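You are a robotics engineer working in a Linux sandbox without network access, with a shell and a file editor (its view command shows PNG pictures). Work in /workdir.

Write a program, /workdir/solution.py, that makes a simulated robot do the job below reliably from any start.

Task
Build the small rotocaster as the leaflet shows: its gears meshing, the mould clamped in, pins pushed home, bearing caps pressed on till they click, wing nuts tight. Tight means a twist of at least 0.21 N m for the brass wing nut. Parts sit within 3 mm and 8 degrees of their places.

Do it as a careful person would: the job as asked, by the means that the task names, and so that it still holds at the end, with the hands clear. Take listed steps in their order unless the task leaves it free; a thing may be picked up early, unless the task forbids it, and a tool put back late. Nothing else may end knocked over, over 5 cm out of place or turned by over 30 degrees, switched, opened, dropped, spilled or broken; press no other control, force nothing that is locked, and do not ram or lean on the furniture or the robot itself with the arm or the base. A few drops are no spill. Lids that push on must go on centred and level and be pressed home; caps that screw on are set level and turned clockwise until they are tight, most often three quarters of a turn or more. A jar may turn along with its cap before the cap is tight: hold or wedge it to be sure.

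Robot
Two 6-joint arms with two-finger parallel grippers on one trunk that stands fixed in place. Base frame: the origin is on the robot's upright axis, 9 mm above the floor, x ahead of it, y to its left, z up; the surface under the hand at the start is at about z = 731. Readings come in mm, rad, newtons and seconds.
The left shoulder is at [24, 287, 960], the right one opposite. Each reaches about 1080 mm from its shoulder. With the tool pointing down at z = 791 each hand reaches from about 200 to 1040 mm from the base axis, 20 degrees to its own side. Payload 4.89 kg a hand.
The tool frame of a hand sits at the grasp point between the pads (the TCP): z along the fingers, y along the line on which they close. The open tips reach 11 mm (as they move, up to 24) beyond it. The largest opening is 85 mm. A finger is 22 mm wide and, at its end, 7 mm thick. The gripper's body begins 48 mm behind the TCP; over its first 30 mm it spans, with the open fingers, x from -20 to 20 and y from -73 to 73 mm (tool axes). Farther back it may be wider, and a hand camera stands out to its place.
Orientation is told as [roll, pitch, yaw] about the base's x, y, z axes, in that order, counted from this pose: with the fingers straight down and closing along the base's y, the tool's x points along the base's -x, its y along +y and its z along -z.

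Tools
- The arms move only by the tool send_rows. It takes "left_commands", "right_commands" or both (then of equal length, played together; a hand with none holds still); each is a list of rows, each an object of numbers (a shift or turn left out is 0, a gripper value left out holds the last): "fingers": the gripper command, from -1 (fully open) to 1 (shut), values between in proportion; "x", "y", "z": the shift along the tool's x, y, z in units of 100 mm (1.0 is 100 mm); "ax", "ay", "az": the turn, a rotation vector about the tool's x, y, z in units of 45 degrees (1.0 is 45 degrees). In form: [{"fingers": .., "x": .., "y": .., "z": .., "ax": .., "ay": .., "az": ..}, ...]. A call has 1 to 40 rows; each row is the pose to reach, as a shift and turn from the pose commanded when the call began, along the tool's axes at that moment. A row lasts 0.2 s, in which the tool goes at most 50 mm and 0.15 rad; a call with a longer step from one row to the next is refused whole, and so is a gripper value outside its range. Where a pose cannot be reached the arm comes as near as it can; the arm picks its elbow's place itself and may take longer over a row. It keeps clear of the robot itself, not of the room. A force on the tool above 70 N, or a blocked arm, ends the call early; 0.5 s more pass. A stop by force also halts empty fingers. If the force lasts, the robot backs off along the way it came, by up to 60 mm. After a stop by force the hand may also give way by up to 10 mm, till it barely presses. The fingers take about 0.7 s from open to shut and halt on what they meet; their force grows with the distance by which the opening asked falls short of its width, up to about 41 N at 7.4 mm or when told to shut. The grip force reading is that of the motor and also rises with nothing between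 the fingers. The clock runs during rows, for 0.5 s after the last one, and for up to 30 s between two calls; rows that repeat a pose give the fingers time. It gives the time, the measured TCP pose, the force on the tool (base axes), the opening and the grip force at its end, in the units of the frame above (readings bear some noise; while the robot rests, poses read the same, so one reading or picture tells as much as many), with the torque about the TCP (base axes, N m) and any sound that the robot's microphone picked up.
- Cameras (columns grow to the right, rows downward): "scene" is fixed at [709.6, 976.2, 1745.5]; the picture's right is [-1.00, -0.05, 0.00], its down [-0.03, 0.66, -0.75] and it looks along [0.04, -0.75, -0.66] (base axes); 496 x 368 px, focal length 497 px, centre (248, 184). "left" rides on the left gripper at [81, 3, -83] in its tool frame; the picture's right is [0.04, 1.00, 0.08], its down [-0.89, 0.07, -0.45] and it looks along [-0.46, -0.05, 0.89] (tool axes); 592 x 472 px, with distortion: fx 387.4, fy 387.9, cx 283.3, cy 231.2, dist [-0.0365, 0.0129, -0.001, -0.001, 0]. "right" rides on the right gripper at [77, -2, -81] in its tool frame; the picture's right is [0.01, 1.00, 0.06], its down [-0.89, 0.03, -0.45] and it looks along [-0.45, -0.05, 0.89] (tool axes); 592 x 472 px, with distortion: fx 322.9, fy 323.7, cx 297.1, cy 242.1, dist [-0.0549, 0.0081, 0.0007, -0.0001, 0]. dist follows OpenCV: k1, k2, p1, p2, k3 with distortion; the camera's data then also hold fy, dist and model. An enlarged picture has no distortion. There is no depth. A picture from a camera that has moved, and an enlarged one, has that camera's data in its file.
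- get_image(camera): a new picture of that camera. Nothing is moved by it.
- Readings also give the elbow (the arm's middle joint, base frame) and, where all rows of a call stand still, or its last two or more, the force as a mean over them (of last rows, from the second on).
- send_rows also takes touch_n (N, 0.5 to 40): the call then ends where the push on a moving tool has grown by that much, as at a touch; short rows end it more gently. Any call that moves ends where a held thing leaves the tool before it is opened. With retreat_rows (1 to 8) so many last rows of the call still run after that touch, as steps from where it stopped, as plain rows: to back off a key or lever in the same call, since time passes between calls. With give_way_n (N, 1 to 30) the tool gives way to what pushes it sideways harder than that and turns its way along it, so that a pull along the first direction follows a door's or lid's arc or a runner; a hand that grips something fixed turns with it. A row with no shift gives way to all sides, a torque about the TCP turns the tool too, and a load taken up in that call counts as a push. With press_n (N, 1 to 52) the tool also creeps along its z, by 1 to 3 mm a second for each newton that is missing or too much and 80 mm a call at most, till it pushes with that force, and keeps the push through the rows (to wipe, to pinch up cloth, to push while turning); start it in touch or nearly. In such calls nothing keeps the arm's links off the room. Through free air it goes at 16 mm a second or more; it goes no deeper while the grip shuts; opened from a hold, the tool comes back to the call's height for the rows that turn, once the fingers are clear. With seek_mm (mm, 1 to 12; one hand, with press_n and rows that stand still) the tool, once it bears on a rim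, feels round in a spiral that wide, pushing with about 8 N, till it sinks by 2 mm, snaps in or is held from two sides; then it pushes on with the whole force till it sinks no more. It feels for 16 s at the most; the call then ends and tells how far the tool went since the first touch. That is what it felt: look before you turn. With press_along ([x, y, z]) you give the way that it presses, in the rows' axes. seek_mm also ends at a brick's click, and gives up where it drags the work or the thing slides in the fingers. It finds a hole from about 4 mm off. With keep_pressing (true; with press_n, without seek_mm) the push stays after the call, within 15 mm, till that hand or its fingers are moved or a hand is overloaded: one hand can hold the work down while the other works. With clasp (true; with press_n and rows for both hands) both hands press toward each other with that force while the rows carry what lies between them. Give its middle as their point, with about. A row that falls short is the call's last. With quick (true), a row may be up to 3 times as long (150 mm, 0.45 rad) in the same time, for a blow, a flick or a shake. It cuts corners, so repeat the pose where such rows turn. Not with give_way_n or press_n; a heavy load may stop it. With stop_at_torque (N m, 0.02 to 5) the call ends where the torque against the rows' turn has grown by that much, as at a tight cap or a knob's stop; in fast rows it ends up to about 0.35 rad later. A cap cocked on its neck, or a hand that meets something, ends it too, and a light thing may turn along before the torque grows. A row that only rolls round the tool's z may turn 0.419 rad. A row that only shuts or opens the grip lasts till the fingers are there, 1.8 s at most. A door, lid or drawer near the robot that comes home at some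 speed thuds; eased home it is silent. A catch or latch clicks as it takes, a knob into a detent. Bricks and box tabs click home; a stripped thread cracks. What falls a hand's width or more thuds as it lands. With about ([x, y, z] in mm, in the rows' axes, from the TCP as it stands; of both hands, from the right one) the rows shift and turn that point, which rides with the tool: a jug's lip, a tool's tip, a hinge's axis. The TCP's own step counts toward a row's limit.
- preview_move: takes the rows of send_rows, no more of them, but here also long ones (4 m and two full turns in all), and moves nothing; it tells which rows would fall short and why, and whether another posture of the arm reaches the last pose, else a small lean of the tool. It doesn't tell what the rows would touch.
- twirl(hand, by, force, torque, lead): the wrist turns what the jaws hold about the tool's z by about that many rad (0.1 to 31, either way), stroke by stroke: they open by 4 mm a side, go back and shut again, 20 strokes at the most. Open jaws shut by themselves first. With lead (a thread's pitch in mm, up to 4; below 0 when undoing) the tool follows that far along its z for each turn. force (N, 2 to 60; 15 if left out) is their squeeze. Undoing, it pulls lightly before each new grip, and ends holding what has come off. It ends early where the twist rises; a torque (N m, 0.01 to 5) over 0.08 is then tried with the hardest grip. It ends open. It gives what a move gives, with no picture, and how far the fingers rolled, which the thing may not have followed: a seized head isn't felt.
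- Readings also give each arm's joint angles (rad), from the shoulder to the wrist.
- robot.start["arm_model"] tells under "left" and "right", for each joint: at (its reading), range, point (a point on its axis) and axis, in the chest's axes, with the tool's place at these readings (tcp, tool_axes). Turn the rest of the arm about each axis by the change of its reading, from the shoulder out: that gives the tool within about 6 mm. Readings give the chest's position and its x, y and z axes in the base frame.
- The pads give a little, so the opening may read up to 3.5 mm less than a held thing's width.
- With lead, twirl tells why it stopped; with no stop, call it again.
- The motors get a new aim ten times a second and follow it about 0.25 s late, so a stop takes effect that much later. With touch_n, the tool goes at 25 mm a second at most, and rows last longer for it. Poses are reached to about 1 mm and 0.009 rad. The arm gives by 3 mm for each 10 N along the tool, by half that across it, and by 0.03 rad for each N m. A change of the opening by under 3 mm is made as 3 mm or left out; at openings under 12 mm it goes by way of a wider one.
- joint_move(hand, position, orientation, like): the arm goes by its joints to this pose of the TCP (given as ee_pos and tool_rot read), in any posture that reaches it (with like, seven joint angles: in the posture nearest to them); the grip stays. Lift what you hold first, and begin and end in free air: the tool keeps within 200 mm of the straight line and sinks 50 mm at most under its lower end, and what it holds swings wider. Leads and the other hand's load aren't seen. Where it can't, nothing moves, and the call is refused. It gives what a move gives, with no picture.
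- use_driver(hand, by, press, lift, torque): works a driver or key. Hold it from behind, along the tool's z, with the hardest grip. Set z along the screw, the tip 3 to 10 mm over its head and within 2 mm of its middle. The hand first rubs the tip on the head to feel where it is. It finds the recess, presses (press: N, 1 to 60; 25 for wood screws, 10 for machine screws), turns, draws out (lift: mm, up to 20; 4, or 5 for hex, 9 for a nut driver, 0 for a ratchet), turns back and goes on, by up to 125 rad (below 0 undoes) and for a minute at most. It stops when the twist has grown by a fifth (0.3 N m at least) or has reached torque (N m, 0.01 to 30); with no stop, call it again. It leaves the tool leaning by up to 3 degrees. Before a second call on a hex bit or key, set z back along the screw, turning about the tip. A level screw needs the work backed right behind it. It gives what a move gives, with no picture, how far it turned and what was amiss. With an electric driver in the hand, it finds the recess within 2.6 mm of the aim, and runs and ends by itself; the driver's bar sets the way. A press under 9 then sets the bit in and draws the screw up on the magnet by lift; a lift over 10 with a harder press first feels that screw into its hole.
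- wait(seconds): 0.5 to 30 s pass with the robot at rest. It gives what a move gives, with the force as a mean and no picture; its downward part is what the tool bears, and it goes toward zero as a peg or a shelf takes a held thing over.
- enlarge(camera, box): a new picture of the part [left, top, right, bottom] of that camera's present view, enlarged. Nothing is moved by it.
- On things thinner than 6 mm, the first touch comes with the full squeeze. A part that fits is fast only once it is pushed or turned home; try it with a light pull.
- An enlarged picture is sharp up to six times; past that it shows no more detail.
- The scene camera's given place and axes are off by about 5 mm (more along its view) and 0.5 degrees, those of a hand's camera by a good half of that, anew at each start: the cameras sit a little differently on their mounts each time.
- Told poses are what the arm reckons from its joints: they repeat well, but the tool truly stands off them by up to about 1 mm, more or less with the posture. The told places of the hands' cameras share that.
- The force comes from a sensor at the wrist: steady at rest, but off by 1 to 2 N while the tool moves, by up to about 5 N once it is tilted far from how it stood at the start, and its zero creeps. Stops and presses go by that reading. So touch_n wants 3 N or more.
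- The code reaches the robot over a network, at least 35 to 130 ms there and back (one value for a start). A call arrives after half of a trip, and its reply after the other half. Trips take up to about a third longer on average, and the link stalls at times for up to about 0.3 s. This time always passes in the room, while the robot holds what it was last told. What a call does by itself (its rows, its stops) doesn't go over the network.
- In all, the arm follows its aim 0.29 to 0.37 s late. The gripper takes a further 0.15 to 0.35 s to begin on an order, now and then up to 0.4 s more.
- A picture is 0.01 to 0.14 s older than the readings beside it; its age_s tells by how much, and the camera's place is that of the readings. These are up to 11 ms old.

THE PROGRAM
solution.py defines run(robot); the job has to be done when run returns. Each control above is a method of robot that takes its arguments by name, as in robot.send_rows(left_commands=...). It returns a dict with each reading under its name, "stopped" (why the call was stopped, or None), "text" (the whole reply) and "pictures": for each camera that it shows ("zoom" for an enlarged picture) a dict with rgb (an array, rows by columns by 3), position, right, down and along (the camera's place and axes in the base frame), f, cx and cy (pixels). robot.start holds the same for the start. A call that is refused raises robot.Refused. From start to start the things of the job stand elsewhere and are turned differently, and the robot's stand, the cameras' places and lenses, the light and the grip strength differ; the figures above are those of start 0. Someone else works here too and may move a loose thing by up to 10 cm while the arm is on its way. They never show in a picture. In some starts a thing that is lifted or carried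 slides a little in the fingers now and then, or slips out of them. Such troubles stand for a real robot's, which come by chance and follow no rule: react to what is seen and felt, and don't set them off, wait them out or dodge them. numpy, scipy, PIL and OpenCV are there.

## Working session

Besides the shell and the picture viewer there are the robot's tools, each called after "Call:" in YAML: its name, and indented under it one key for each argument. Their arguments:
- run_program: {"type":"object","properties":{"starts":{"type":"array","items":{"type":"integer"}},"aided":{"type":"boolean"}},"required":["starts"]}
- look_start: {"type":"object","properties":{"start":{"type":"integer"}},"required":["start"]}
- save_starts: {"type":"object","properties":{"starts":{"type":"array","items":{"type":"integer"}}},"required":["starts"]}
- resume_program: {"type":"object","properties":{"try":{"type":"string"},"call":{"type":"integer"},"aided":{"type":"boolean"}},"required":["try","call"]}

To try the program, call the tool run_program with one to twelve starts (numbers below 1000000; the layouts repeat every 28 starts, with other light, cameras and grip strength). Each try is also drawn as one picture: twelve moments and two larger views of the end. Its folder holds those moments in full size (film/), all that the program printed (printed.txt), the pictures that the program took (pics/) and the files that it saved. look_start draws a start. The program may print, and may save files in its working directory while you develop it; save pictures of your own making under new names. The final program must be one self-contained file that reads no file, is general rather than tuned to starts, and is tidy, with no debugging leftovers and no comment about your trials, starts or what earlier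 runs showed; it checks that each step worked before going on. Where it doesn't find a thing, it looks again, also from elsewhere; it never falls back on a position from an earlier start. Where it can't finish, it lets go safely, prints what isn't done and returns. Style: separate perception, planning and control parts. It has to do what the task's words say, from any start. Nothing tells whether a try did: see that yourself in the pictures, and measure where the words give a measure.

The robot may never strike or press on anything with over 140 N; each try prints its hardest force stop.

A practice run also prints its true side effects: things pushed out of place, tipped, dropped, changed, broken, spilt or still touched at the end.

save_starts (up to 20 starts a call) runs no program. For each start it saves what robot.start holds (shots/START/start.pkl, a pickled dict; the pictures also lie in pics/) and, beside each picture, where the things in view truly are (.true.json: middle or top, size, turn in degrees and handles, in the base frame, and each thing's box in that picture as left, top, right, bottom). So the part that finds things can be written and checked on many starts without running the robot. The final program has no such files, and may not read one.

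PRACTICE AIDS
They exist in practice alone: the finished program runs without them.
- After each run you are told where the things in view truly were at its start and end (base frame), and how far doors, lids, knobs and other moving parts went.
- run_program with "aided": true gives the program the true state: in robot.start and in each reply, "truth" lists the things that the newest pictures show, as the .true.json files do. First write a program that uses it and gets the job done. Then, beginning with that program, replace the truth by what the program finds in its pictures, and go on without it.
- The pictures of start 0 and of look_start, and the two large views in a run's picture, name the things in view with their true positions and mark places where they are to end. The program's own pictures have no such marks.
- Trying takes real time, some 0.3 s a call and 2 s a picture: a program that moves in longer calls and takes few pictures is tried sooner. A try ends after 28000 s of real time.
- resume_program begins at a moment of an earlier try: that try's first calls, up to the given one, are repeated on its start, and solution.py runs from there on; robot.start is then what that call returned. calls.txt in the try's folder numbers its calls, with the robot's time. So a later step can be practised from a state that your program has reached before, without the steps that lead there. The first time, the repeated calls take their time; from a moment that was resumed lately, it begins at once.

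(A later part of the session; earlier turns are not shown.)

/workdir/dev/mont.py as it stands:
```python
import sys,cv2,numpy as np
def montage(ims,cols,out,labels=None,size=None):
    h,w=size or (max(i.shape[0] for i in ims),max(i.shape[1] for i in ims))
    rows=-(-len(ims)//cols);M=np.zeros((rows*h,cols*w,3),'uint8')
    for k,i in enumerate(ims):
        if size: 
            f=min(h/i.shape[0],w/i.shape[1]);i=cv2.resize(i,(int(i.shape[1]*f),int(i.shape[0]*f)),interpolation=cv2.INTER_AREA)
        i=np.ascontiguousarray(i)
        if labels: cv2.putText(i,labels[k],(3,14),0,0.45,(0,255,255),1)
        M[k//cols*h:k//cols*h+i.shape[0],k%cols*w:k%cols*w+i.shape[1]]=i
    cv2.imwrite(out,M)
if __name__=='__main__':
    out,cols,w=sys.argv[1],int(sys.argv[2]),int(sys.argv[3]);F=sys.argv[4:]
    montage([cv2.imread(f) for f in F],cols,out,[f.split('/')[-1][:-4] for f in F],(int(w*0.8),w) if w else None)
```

View /workdir/tmp/a.png

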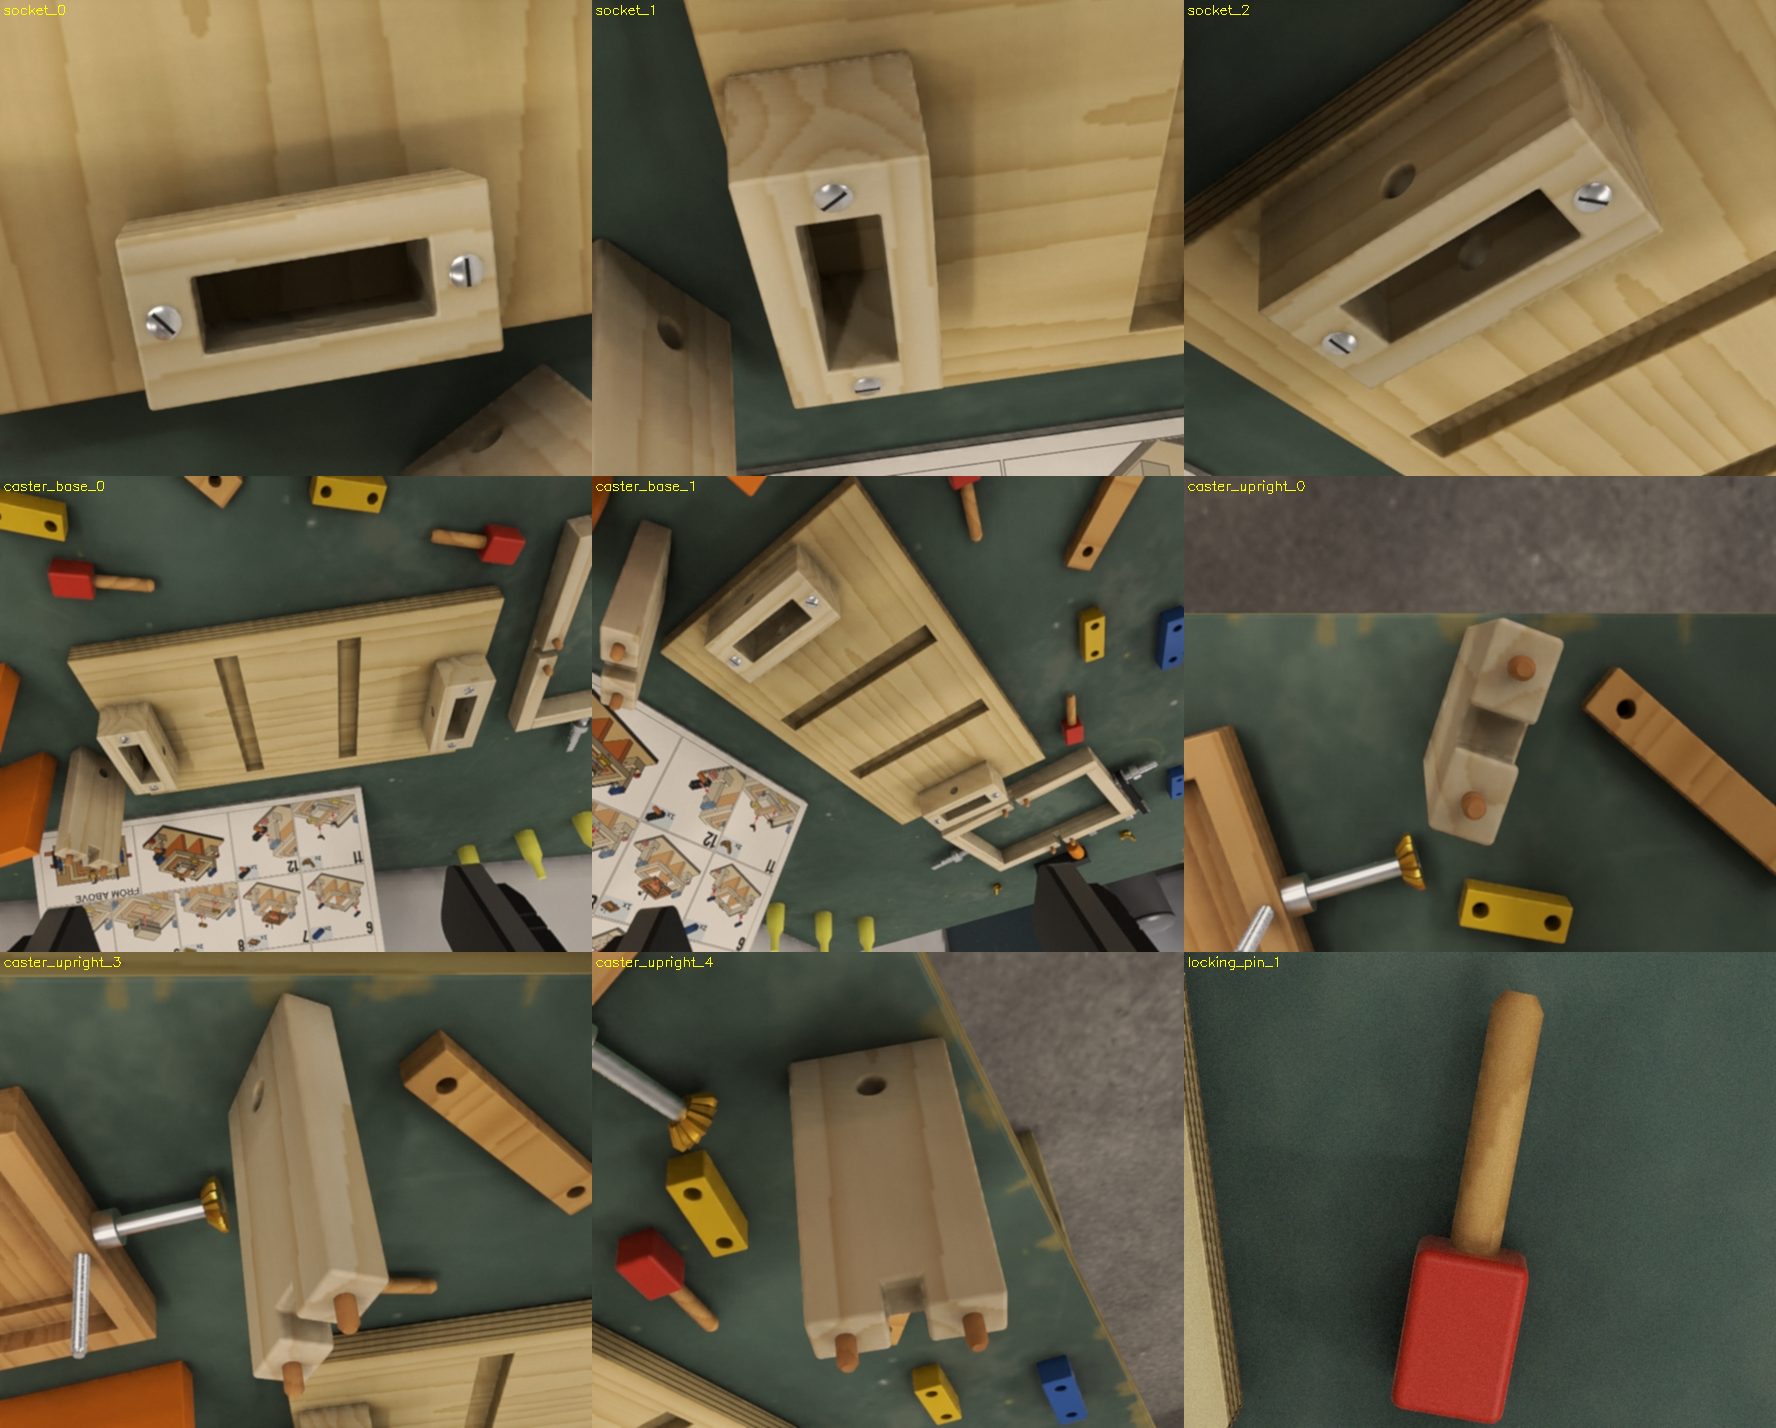

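View /workdir/tmp/b.png

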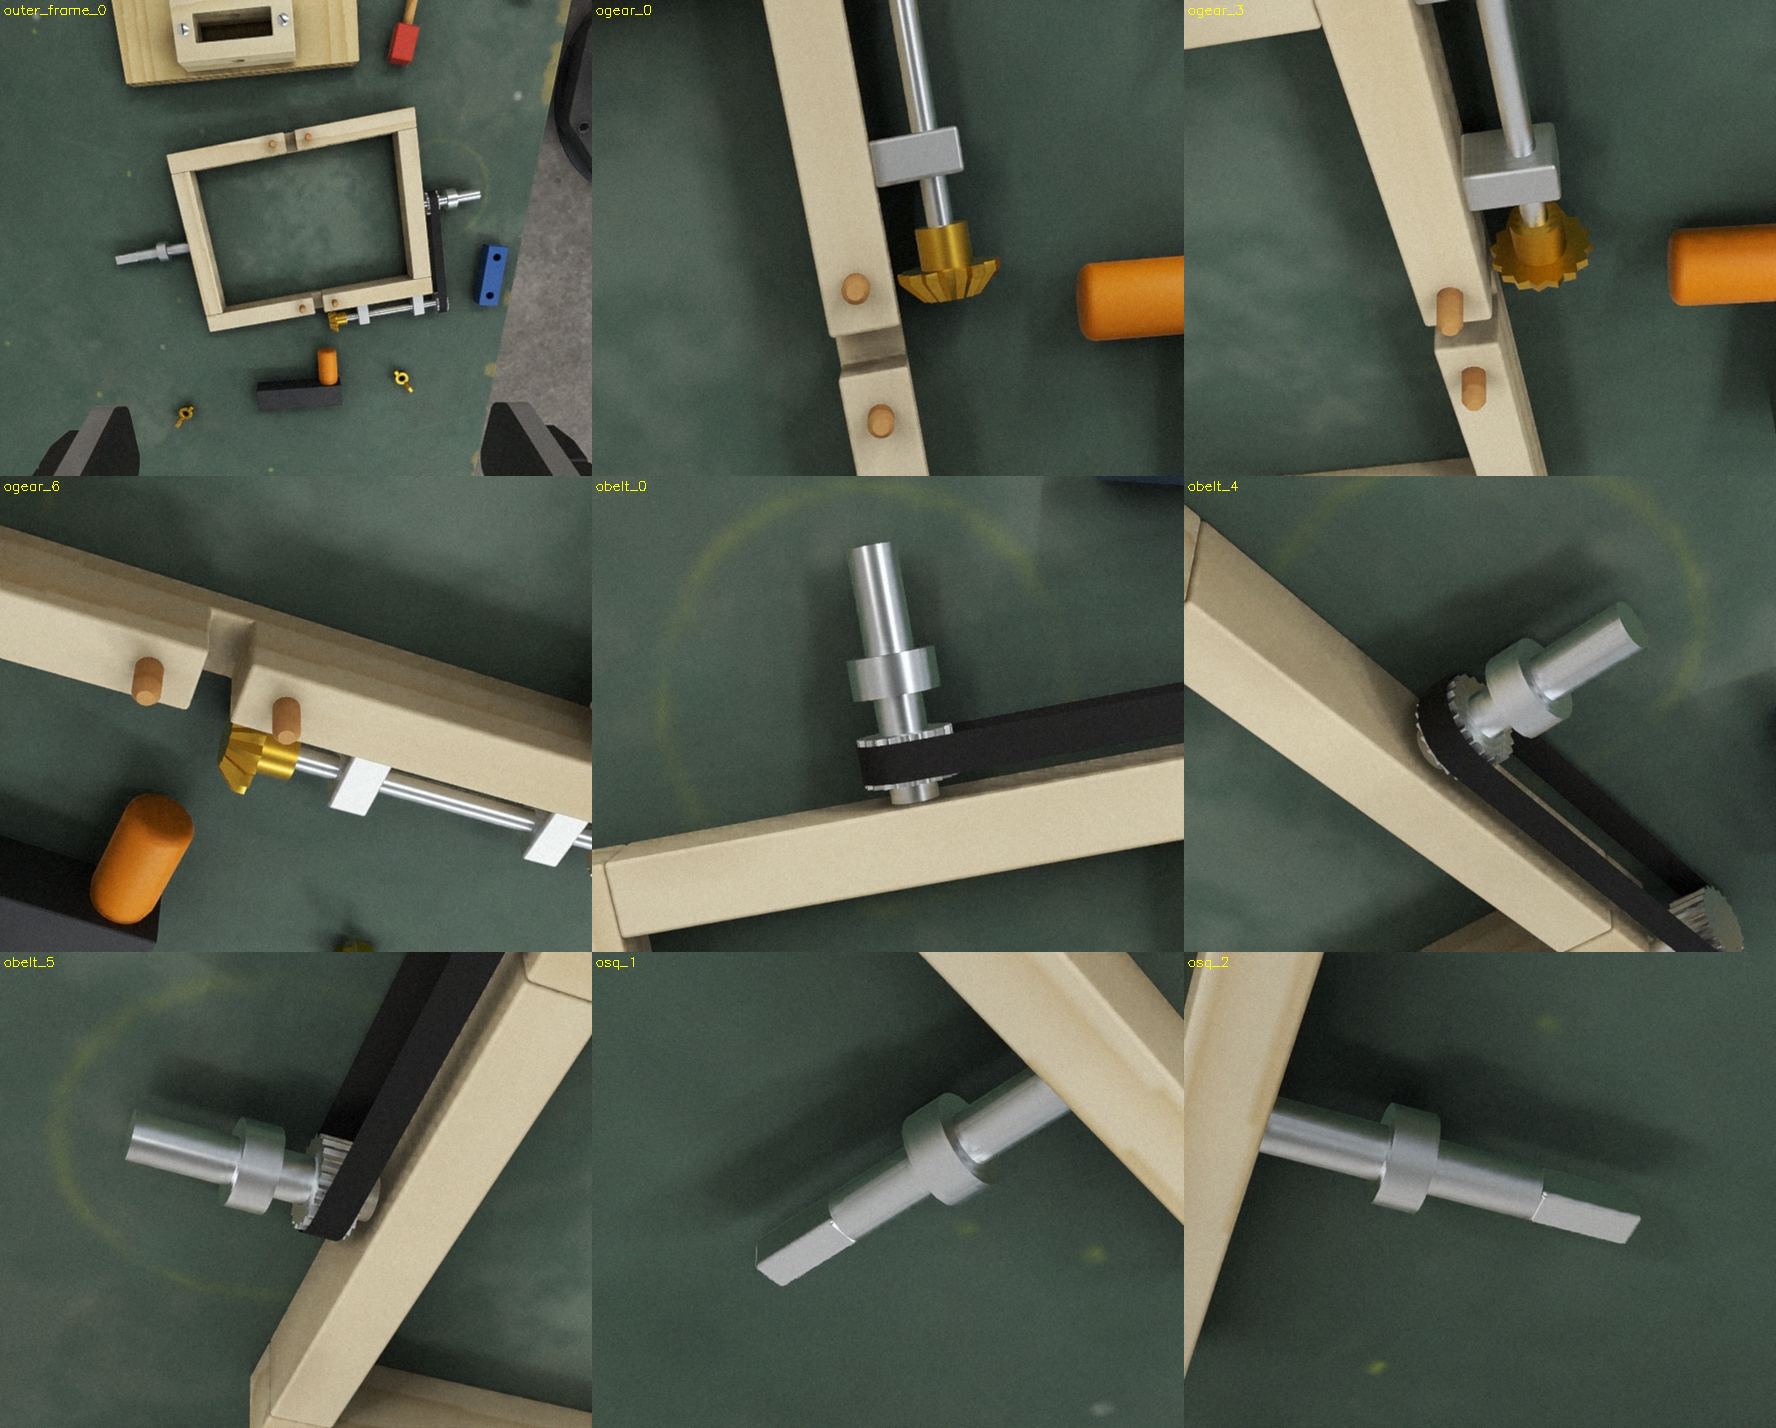

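View /workdir/tmp/c.png

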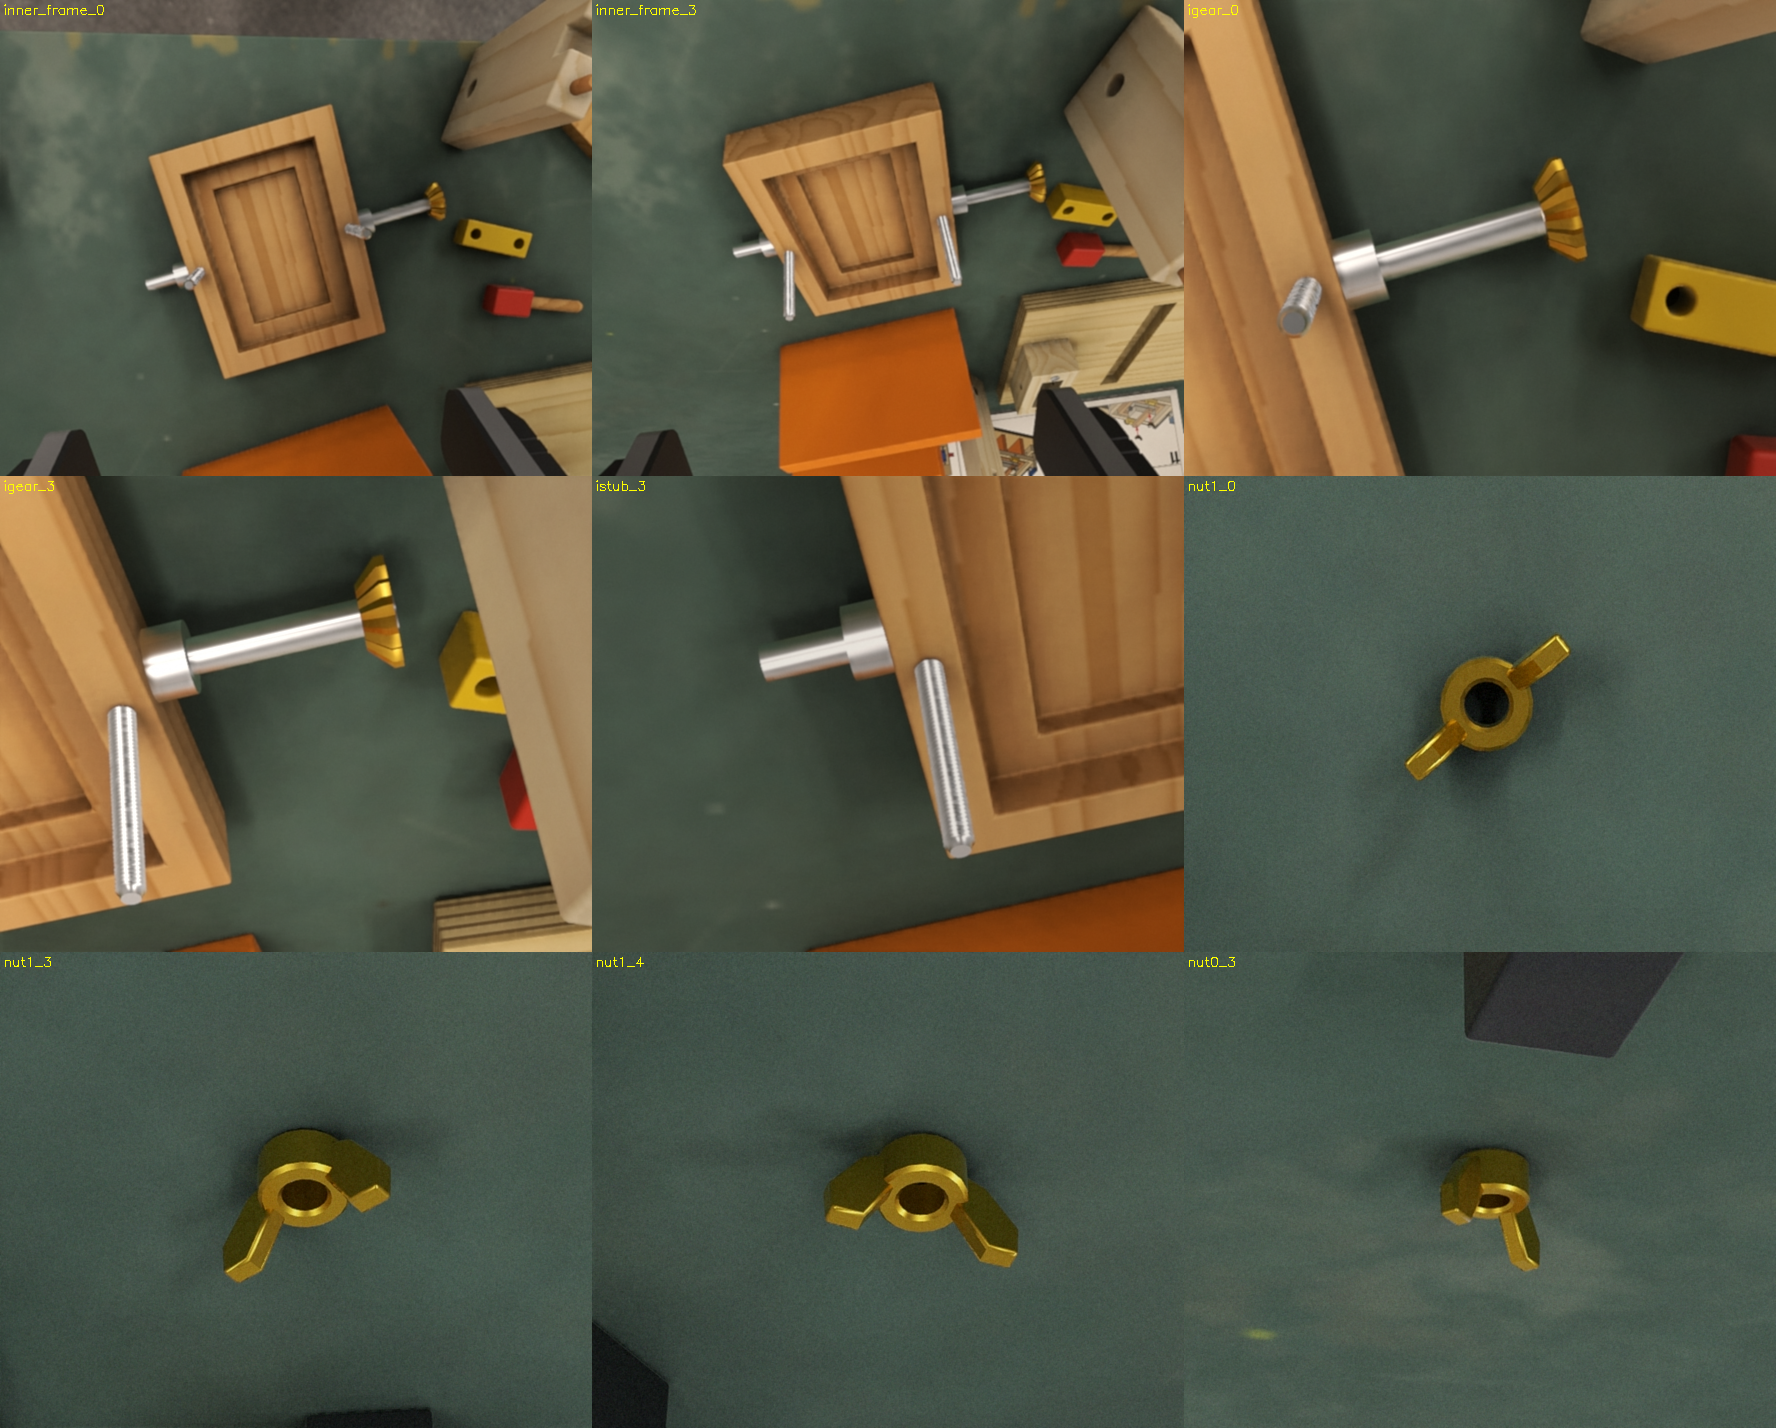

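```bash
cd /workdir/runs/006_start7; python3 ../../dev/mont.py ../../tmp/a.png 4 480 caster_crank_[0457].png trial_mould_[0345].png long_bearing_cap_[03].png short_bearing_cap_0.png clamp_bar_0.png
```

```text
(no output)
```

View /workdir/tmp/a.png

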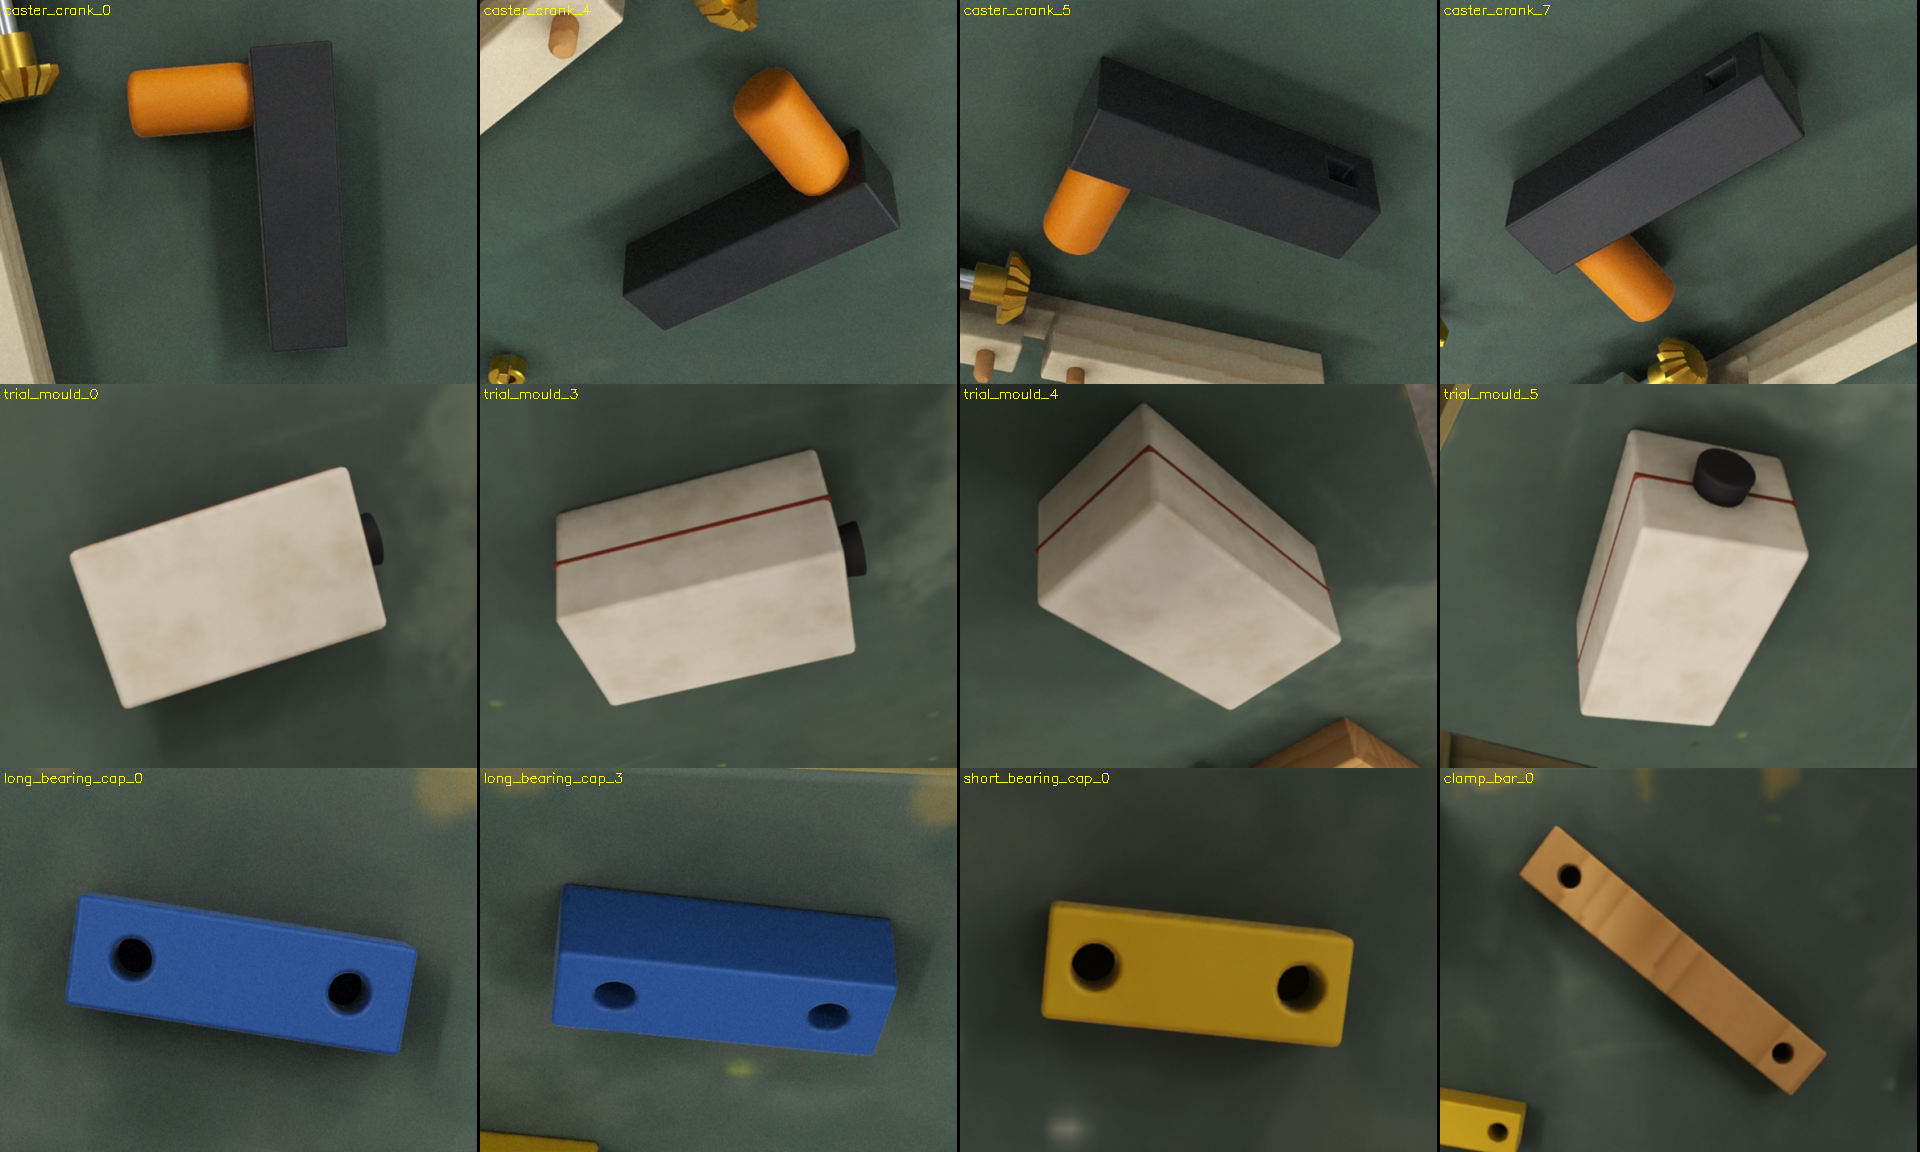

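```bash
mkdir -p /workdir/src && cd /workdir/src && cat > 00_head.py <<'EOF'
"""Builds the small rotocaster that the leaflet shows.

The file has these parts: geometry, the kit, the robot's body, perception, planning, control and the job.
Lengths are in mm, angles in rad and poses are 4 x 4 matrices.
"""
import itertools
from dataclasses import dataclass, field, replace
from functools import lru_cache

import cv2
import numpy as np
from scipy.spatial.transform import Rotation
EOF
cat > 10_geometry.py <<'EOF'
# ======================================================================================================================
# Geometry
# ======================================================================================================================

X, Y, Z = np.eye(3)
DEG = np.pi / 180


def norm(v):
    return np.linalg.norm(v, axis=-1)


def unit(v):
    return v / np.maximum(norm(v), 1e-9)[..., None]


def dot(a, b):
    return (a * b).sum(-1)


def turn(vector):
    return Rotation.from_rotvec(vector).as_matrix()


def turn_vector(rotation):
    return Rotation.from_matrix(rotation).as_rotvec()


def pose(position=(0, 0, 0), rotation=None):
    result = np.eye(4)
    result[:3, 3] = position
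    if rotation is not None:
        result[:3, :3] = rotation
    return result


def inverse(frame):
    return pose(-frame[:3, :3].T @ frame[:3, 3], frame[:3, :3].T)


def apply(frame, points):
    return np.asarray(points, float) @ frame[:3, :3].T + frame[:3, 3]


def shifted(frame, shift):
    return pose(frame[:3, 3] + shift, frame[:3, :3])


def nudged(frame, step, pivot):
    """The frame turned by step[3:6] about the pivot and shifted by step[:3]."""
    rotation = turn(step[3:6])
    return pose(pivot + step[:3] + rotation @ (frame[:3, 3] - pivot), rotation @ frame[:3, :3])


def difference(a, b, point=(0, 0, 0)):
    """The shift of a point that rides with the frame, and the turn, that lead from b to a."""
    return np.r_[apply(a, point) - apply(b, point), turn_vector(a[:3, :3] @ b[:3, :3].T)]


def between(a, b, share):
    return nudged(a, share * difference(b, a), a[:3, 3])


def frame_along(axis):
    """Some right-handed axes whose third is the given one."""
    first = unit(np.cross(np.roll(np.eye(3)[np.argmax(np.abs(axis))], 2), axis))
    return np.c_[first, np.cross(axis, first), axis]


@dataclass
class Boxes:
    """Oriented boxes: centres (n, 3), axes (n, 3, 3) and half sizes (n, 3), each grown by a radius (n)."""
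    centres: np.ndarray
    axes: np.ndarray
    halves: np.ndarray
    radii: np.ndarray

    @staticmethod
    def of(solids):
        return Boxes(*(np.array([getattr(s, name) for s in solids]) for name in ("centre", "axes", "half")),
                     np.zeros(len(solids)))

    @staticmethod
    def capsules(starts, ends, radii):
        starts, ends = np.array(starts, float), np.array(ends, float)
        axes = np.array([frame_along(axis) for axis in unit(ends - starts)])
        return Boxes((starts + ends) / 2, axes, np.outer(norm(ends - starts) / 2, Z), np.array(radii, float))

    @staticmethod
    def join(groups):
        return Boxes(*(np.concatenate([getattr(g, name) for g in groups])
                       for name in ("centres", "axes", "halves", "radii")))

    def moved(self, frame):
        return Boxes(apply(frame, self.centres), frame[:3, :3] @ self.axes, self.halves, self.radii)

    def reach(self, direction):
        """How far the boxes reach along a direction."""
        return np.max(self.centres @ direction + dot(np.abs(direction @ self.axes), self.halves) + self.radii)

    def gap(self, other, limit=30.0):
        """A lower bound on the distance to other boxes (below zero where they overlap), at most the limit."""
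        spans = [np.einsum("nij,nj->ni", np.abs(b.axes), b.halves) + b.radii[:, None] for b in (self, other)]
        offsets = other.centres[None] - self.centres[:, None]
        i, j = np.nonzero((np.abs(offsets) < spans[0][:, None] + spans[1][None] + limit).all(-1))
        if not len(i):
            return limit
        a, b = self.axes[i].transpose(0, 2, 1), other.axes[j].transpose(0, 2, 1)
        crossed = np.cross(a[:, :, None], b[:, None]).reshape(-1, 9, 3) + 1e-7 * a[:, :1]
        lines = unit(np.concatenate([a, b, crossed, offsets[i, j, None] + 1e-7], 1))
        apart = np.abs(dot(lines, offsets[i, j, None]))
        for boxes, k in ((self, i), (other, j)):
            apart -= dot(np.abs(lines @ boxes.axes[k]), boxes.halves[k, None]) + boxes.radii[k, None]
        return min(limit, apart.max(1).min())


@dataclass
class Solid:
    """A box, or a rod along its third axis. With no material it is cut out of the other solids."""
    centre: np.ndarray
    axes: np.ndarray
    half: np.ndarray
    material: str
    rounding: float = 0.0
    is_rod: bool = False


def box(xs, ys, zs, material=None, rounding=0.0, rotation=np.eye(3)):
    """A box between the given bounds; a single number is a width about zero."""
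    bounds = np.array([(-v / 2, v / 2) if np.isscalar(v) else sorted(v) for v in (xs, ys, zs)], float)
    return Solid(bounds.mean(1), rotation, np.ptp(bounds, axis=1) / 2, material, rounding)


def rod(start, along, length, diameter, material=None, rounding=0.0):
    half = np.array([diameter, diameter, length], float) / 2
    return Solid(np.array(start, float) + along * length / 2, frame_along(along), half, material, rounding, True)


class Shape:
    """A rigid shape made of solids and cuts, with samples of its edges and of its faces."""

    def __init__(self, solids, scale=1.0, spacing=3.0):
        self.solids = [replace(s, centre=s.centre * scale, half=s.half * scale) for s in solids]
        self.spacing = spacing * scale
        self.all = Boxes.of(self.solids)
        self.boxes = Boxes.of([s for s in self.solids if s.material])
        self.is_rod = np.array([s.is_rod for s in self.solids])
        self.is_cut = np.array([s.material is None for s in self.solids])
        self.high = np.array([self.boxes.reach(axis) for axis in np.eye(3)])
        self.low = -np.array([self.boxes.reach(-axis) for axis in np.eye(3)])
        self.centre = (self.low + self.high) / 2
        self.radius = norm(self.high - self.low) / 2
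        self.corners = np.array(list(itertools.product(*zip(self.low, self.high))))
        self.edges = self._sample_edges()
        self.flanks = self._sample_flanks()
        self.faces = self._sample_faces()

    def _local(self, points):
        return np.einsum("mni,nij->mnj", points[:, None] - self.all.centres, self.all.axes, optimize=True)

    def contains(self, points):
        local = np.abs(self._local(points))
        halves = self.all.halves + 0.01
        inside = (local < halves).all(-1) & (~self.is_rod | (norm(local[..., :2]) < halves[:, 0]))
        return inside[:, ~self.is_cut].any(1) & ~inside[:, self.is_cut].any(1)

    def blocks(self, eye, points):
        """For each point, whether the shape lies between it and the eye."""
        start = self._local(eye[None])
        way = self._local(points) - start
        way[np.abs(way) < 1e-9] = 1e-9
        halves = self.all.halves + 0.02 * self.is_cut[:, None]
        near, far = (-np.sign(way) * halves - start) / way, (np.sign(way) * halves - start) / way
        near, far = near.max(-1), far.min(-1)
        if self.is_rod.any():
            s, w = start[:, self.is_rod, :2], way[:, self.is_rod, :2]
            middle = -dot(s, w) / dot(w, w)
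            chord = np.sqrt(np.maximum(middle ** 2 - (dot(s, s) - halves[self.is_rod, 0] ** 2) / dot(w, w), 0))
            near[:, self.is_rod] = np.maximum(near[:, self.is_rod], middle - chord)
            far[:, self.is_rod] = np.minimum(far[:, self.is_rod], middle + chord)
        stops = np.where(self.is_cut, far, near) + 1e-6
        ray, solid = np.nonzero((near < far) & (stops > 0) & (stops < 1))
        inside = (near[ray] < stops[ray, solid, None]) & (stops[ray, solid, None] < far[ray])
        blocked = np.zeros(len(points), bool)
        blocked[ray[inside[:, ~self.is_cut].any(1) & ~inside[:, self.is_cut].any(1)]] = True
        return blocked

    def _steps(self, half, spacing):
        count = max(1, round(2 * half / spacing))
        return ((np.arange(count) + 0.5) / count * 2 - 1) * half

    def _ring(self, solid, spacing):
        count = max(12, round(2 * np.pi * solid.half[0] / spacing))
        angles = (np.arange(count) + 0.5) / count * 2 * np.pi
        return np.c_[np.cos(angles), np.sin(angles)] @ solid.axes.T[:2]

    def _sample_edges(self):
        """Rows of point, the normals of the two faces that meet there, and rounding, on all outward edges."""
        rows = []
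        for solid in self.solids:
            axes = solid.axes.T
            if solid.is_rod:
                for end, out in itertools.product((-1, 1), self._ring(solid, self.spacing / 2)):
                    point = solid.centre + end * solid.half[2] * axes[2] + solid.half[0] * out
                    rows.append(np.r_[point, out, axes[2], solid.rounding])
                continue
            for (i, j, k), a, b in itertools.product(((0, 1, 2), (1, 2, 0), (2, 0, 1)), (-1, 1), (-1, 1)):
                middle = solid.centre + a * solid.half[i] * axes[i] + b * solid.half[j] * axes[j]
                for step in self._steps(solid.half[k] - solid.rounding, min(self.spacing, max(2, solid.half[k] / 2))):
                    rows.append(np.r_[middle + step * axes[k], axes[i], axes[j], solid.rounding])
        rows = np.array(rows)
        signs = np.array(list(itertools.product((-1, 1), repeat=2)))
        filled = np.array([self.contains(rows[:, :3] + 0.1 * (a * rows[:, 3:6] + b * rows[:, 6:9])) for a, b in signs])
        outward = -signs[filled.argmax(0)]
        rows[:, 3:6] *= outward[:, :1]
        rows[:, 6:9] *= outward[:, 1:]
        return rows[filled.sum(0) == 1]

    def _sample_flanks(self):
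        """Rows of point on the axis, axis and signed radius, for the outlines of rods."""
        rows = [np.r_[s.centre + step * s.axes[:, 2], s.axes[:, 2], side * s.half[0]]
                for s in self.solids if s.is_rod and s.material and s.half[2] > 1.5
                for step in self._steps(s.half[2] - s.rounding, min(self.spacing, s.half[2] / 1.5))
                for side in (-1, 1)]
        return np.array(rows).reshape(-1, 7)

    def _sample_faces(self):
        """Points, normals and materials on the outer faces."""
        samples = []
        for solid in (s for s in self.solids if s.material):
            axes, spacing = solid.axes.T, 1.5 * self.spacing
            if solid.is_rod:
                samples += [(solid.centre + step * axes[2] + solid.half[0] * out, out, solid.material)
                            for out in self._ring(solid, spacing)[::2] for step in self._steps(solid.half[2], spacing)]
                continue
            for (i, j, k), side in itertools.product(((0, 1, 2), (1, 2, 0), (2, 0, 1)), (-1, 1)):
                middle = solid.centre + side * solid.half[k] * axes[k]
                samples += [(middle + a * axes[i] + b * axes[j], side * axes[k], solid.material)
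                            for a in self._steps(solid.half[i], spacing) for b in self._steps(solid.half[j], spacing)]
        points, normals, materials = map(np.array, zip(*samples))
        bare = self.contains(points - 0.1 * normals) & ~self.contains(points + 0.1 * normals)
        return points[bare], normals[bare], materials[bare]

    def outline(self, eye):
        """Points, tangents and outward directions of the edges that face an eye given in the shape's frame."""
        points, first, second, rounding = np.split(self.edges, (3, 6, 9), axis=1)
        sight = unit(eye - points)
        facing = np.c_[dot(first, sight), dot(second, sight)]
        tangents = np.cross(first, second)
        sideways = unit(np.cross(tangents, sight))
        sideways *= np.sign(dot(sideways, first + second))[:, None]
        outward = np.where(facing.min(1, keepdims=True) > 0, unit(first + second), sideways)
        points = points + rounding * (outward - first - second)
        keep = (facing.max(1) > 0.05) & (np.abs(dot(tangents, sight)) < 0.95)
        centres, axes, radii = np.split(self.flanks, (3, 6), axis=1)
        across = np.cross(axes, unit(eye - centres))
        broadside = norm(across) > 0.3
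        across = unit(across)
        return (np.r_[points[keep], (centres + radii * across)[broadside]], np.r_[tangents[keep], axes[broadside]],
                np.r_[(outward * (0.15 + rounding * 0.5))[keep], (0.15 * np.sign(radii) * across)[broadside]])
EOF
cat > ../dev/cad0.py <<'EOF'
exec(open('/workdir/src/00_head.py').read());exec(open('/workdir/src/10_geometry.py').read())
import pickle,glob,sys
from scipy.optimize import least_squares
D='/workdir/runs/006_start7/'
pics={f.split('/')[-1][:-4]:pickle.load(open(f,'rb')) for f in sorted(glob.glob(D+'*.pkl'))}
def cam(p):
    U,_,V=np.linalg.svd(np.c_[p['right'],p['down'],p['along']]);return pose(p['position'],U@V)
if __name__=='__main__':
  sift=cv2.SIFT_create(contrastThreshold=0.02)
  F={k:sift.detectAndCompute(cv2.cvtColor(p['rgb'],cv2.COLOR_RGB2GRAY),None) for k,p in pics.items()}
  out={}
  for h in ['left','right']:
    K=[k for k in pics if pics[k]['hand']==h and F[k][1] is not None and len(F[k][0])>5]
    M=[]
    def ray(k,i):
        p=pics[k];u,v=F[k][0][i].pt;return unit(np.array([(u+.25-p['cx'])/p['f'],(v+.25-p['cy'])/p['f'],1]))
    C=np.array([cam(pics[k]) for k in K])
    for a,b in itertools.combinations(range(len(K)),2):
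        if norm(pics[K[a]]['target']-pics[K[b]]['target'])>200: continue
        for m,n in cv2.BFMatcher().knnMatch(F[K[a]][1],F[K[b]][1],k=2):
            if m.distance<0.7*n.distance: M.append((a,b,*ray(K[a],m.queryIdx),*ray(K[b],m.trainIdx)))
    M=np.array(M);ia,ib=M[:,0].astype(int),M[:,1].astype(int)
    def res(x):
        c=C@pose(x[:3],turn(x[3:]))
        ra=np.einsum('nij,nj->ni',c[ia,:3,:3],M[:,2:5]);rb=np.einsum('nij,nj->ni',c[ib,:3,:3],M[:,5:8])
        return dot(unit(np.cross(ra,rb)),c[ia,:3,3]-c[ib,:3,3])
    x=np.zeros(6);ok=abs(res(x))<8
    for sc in [3,1,.4]:
        x=least_squares(lambda x:res(x)[ok],x,loss='cauchy',f_scale=sc,x_scale=[1,1,1,.005,.005,.005]).x
    print(h,len(M),ok.sum(),x[:3].round(2),(x[3:]/DEG).round(3),np.median(abs(res(x)[ok])),np.median(abs(res(x*0)[ok])))
    out[h]=x
  pickle.dump(out,open('/workdir/tmp/mount7.pkl','wb'))
EOF
cd ../dev && time python3 cad0.py
```

```text
left 11132 2688 [ 0.57 -3.1   5.77] [ 0.002 -0.174 -0.093] 0.976553589176848 1.531816887748393
right 12606 4538 [ 0.96 -0.59  1.94] [ 0.023 -0.115 -0.241] 0.4195960759152406 0.6863065922394691
real	0m7.416s
user	0m10.189s
sys	0m0.960s
```

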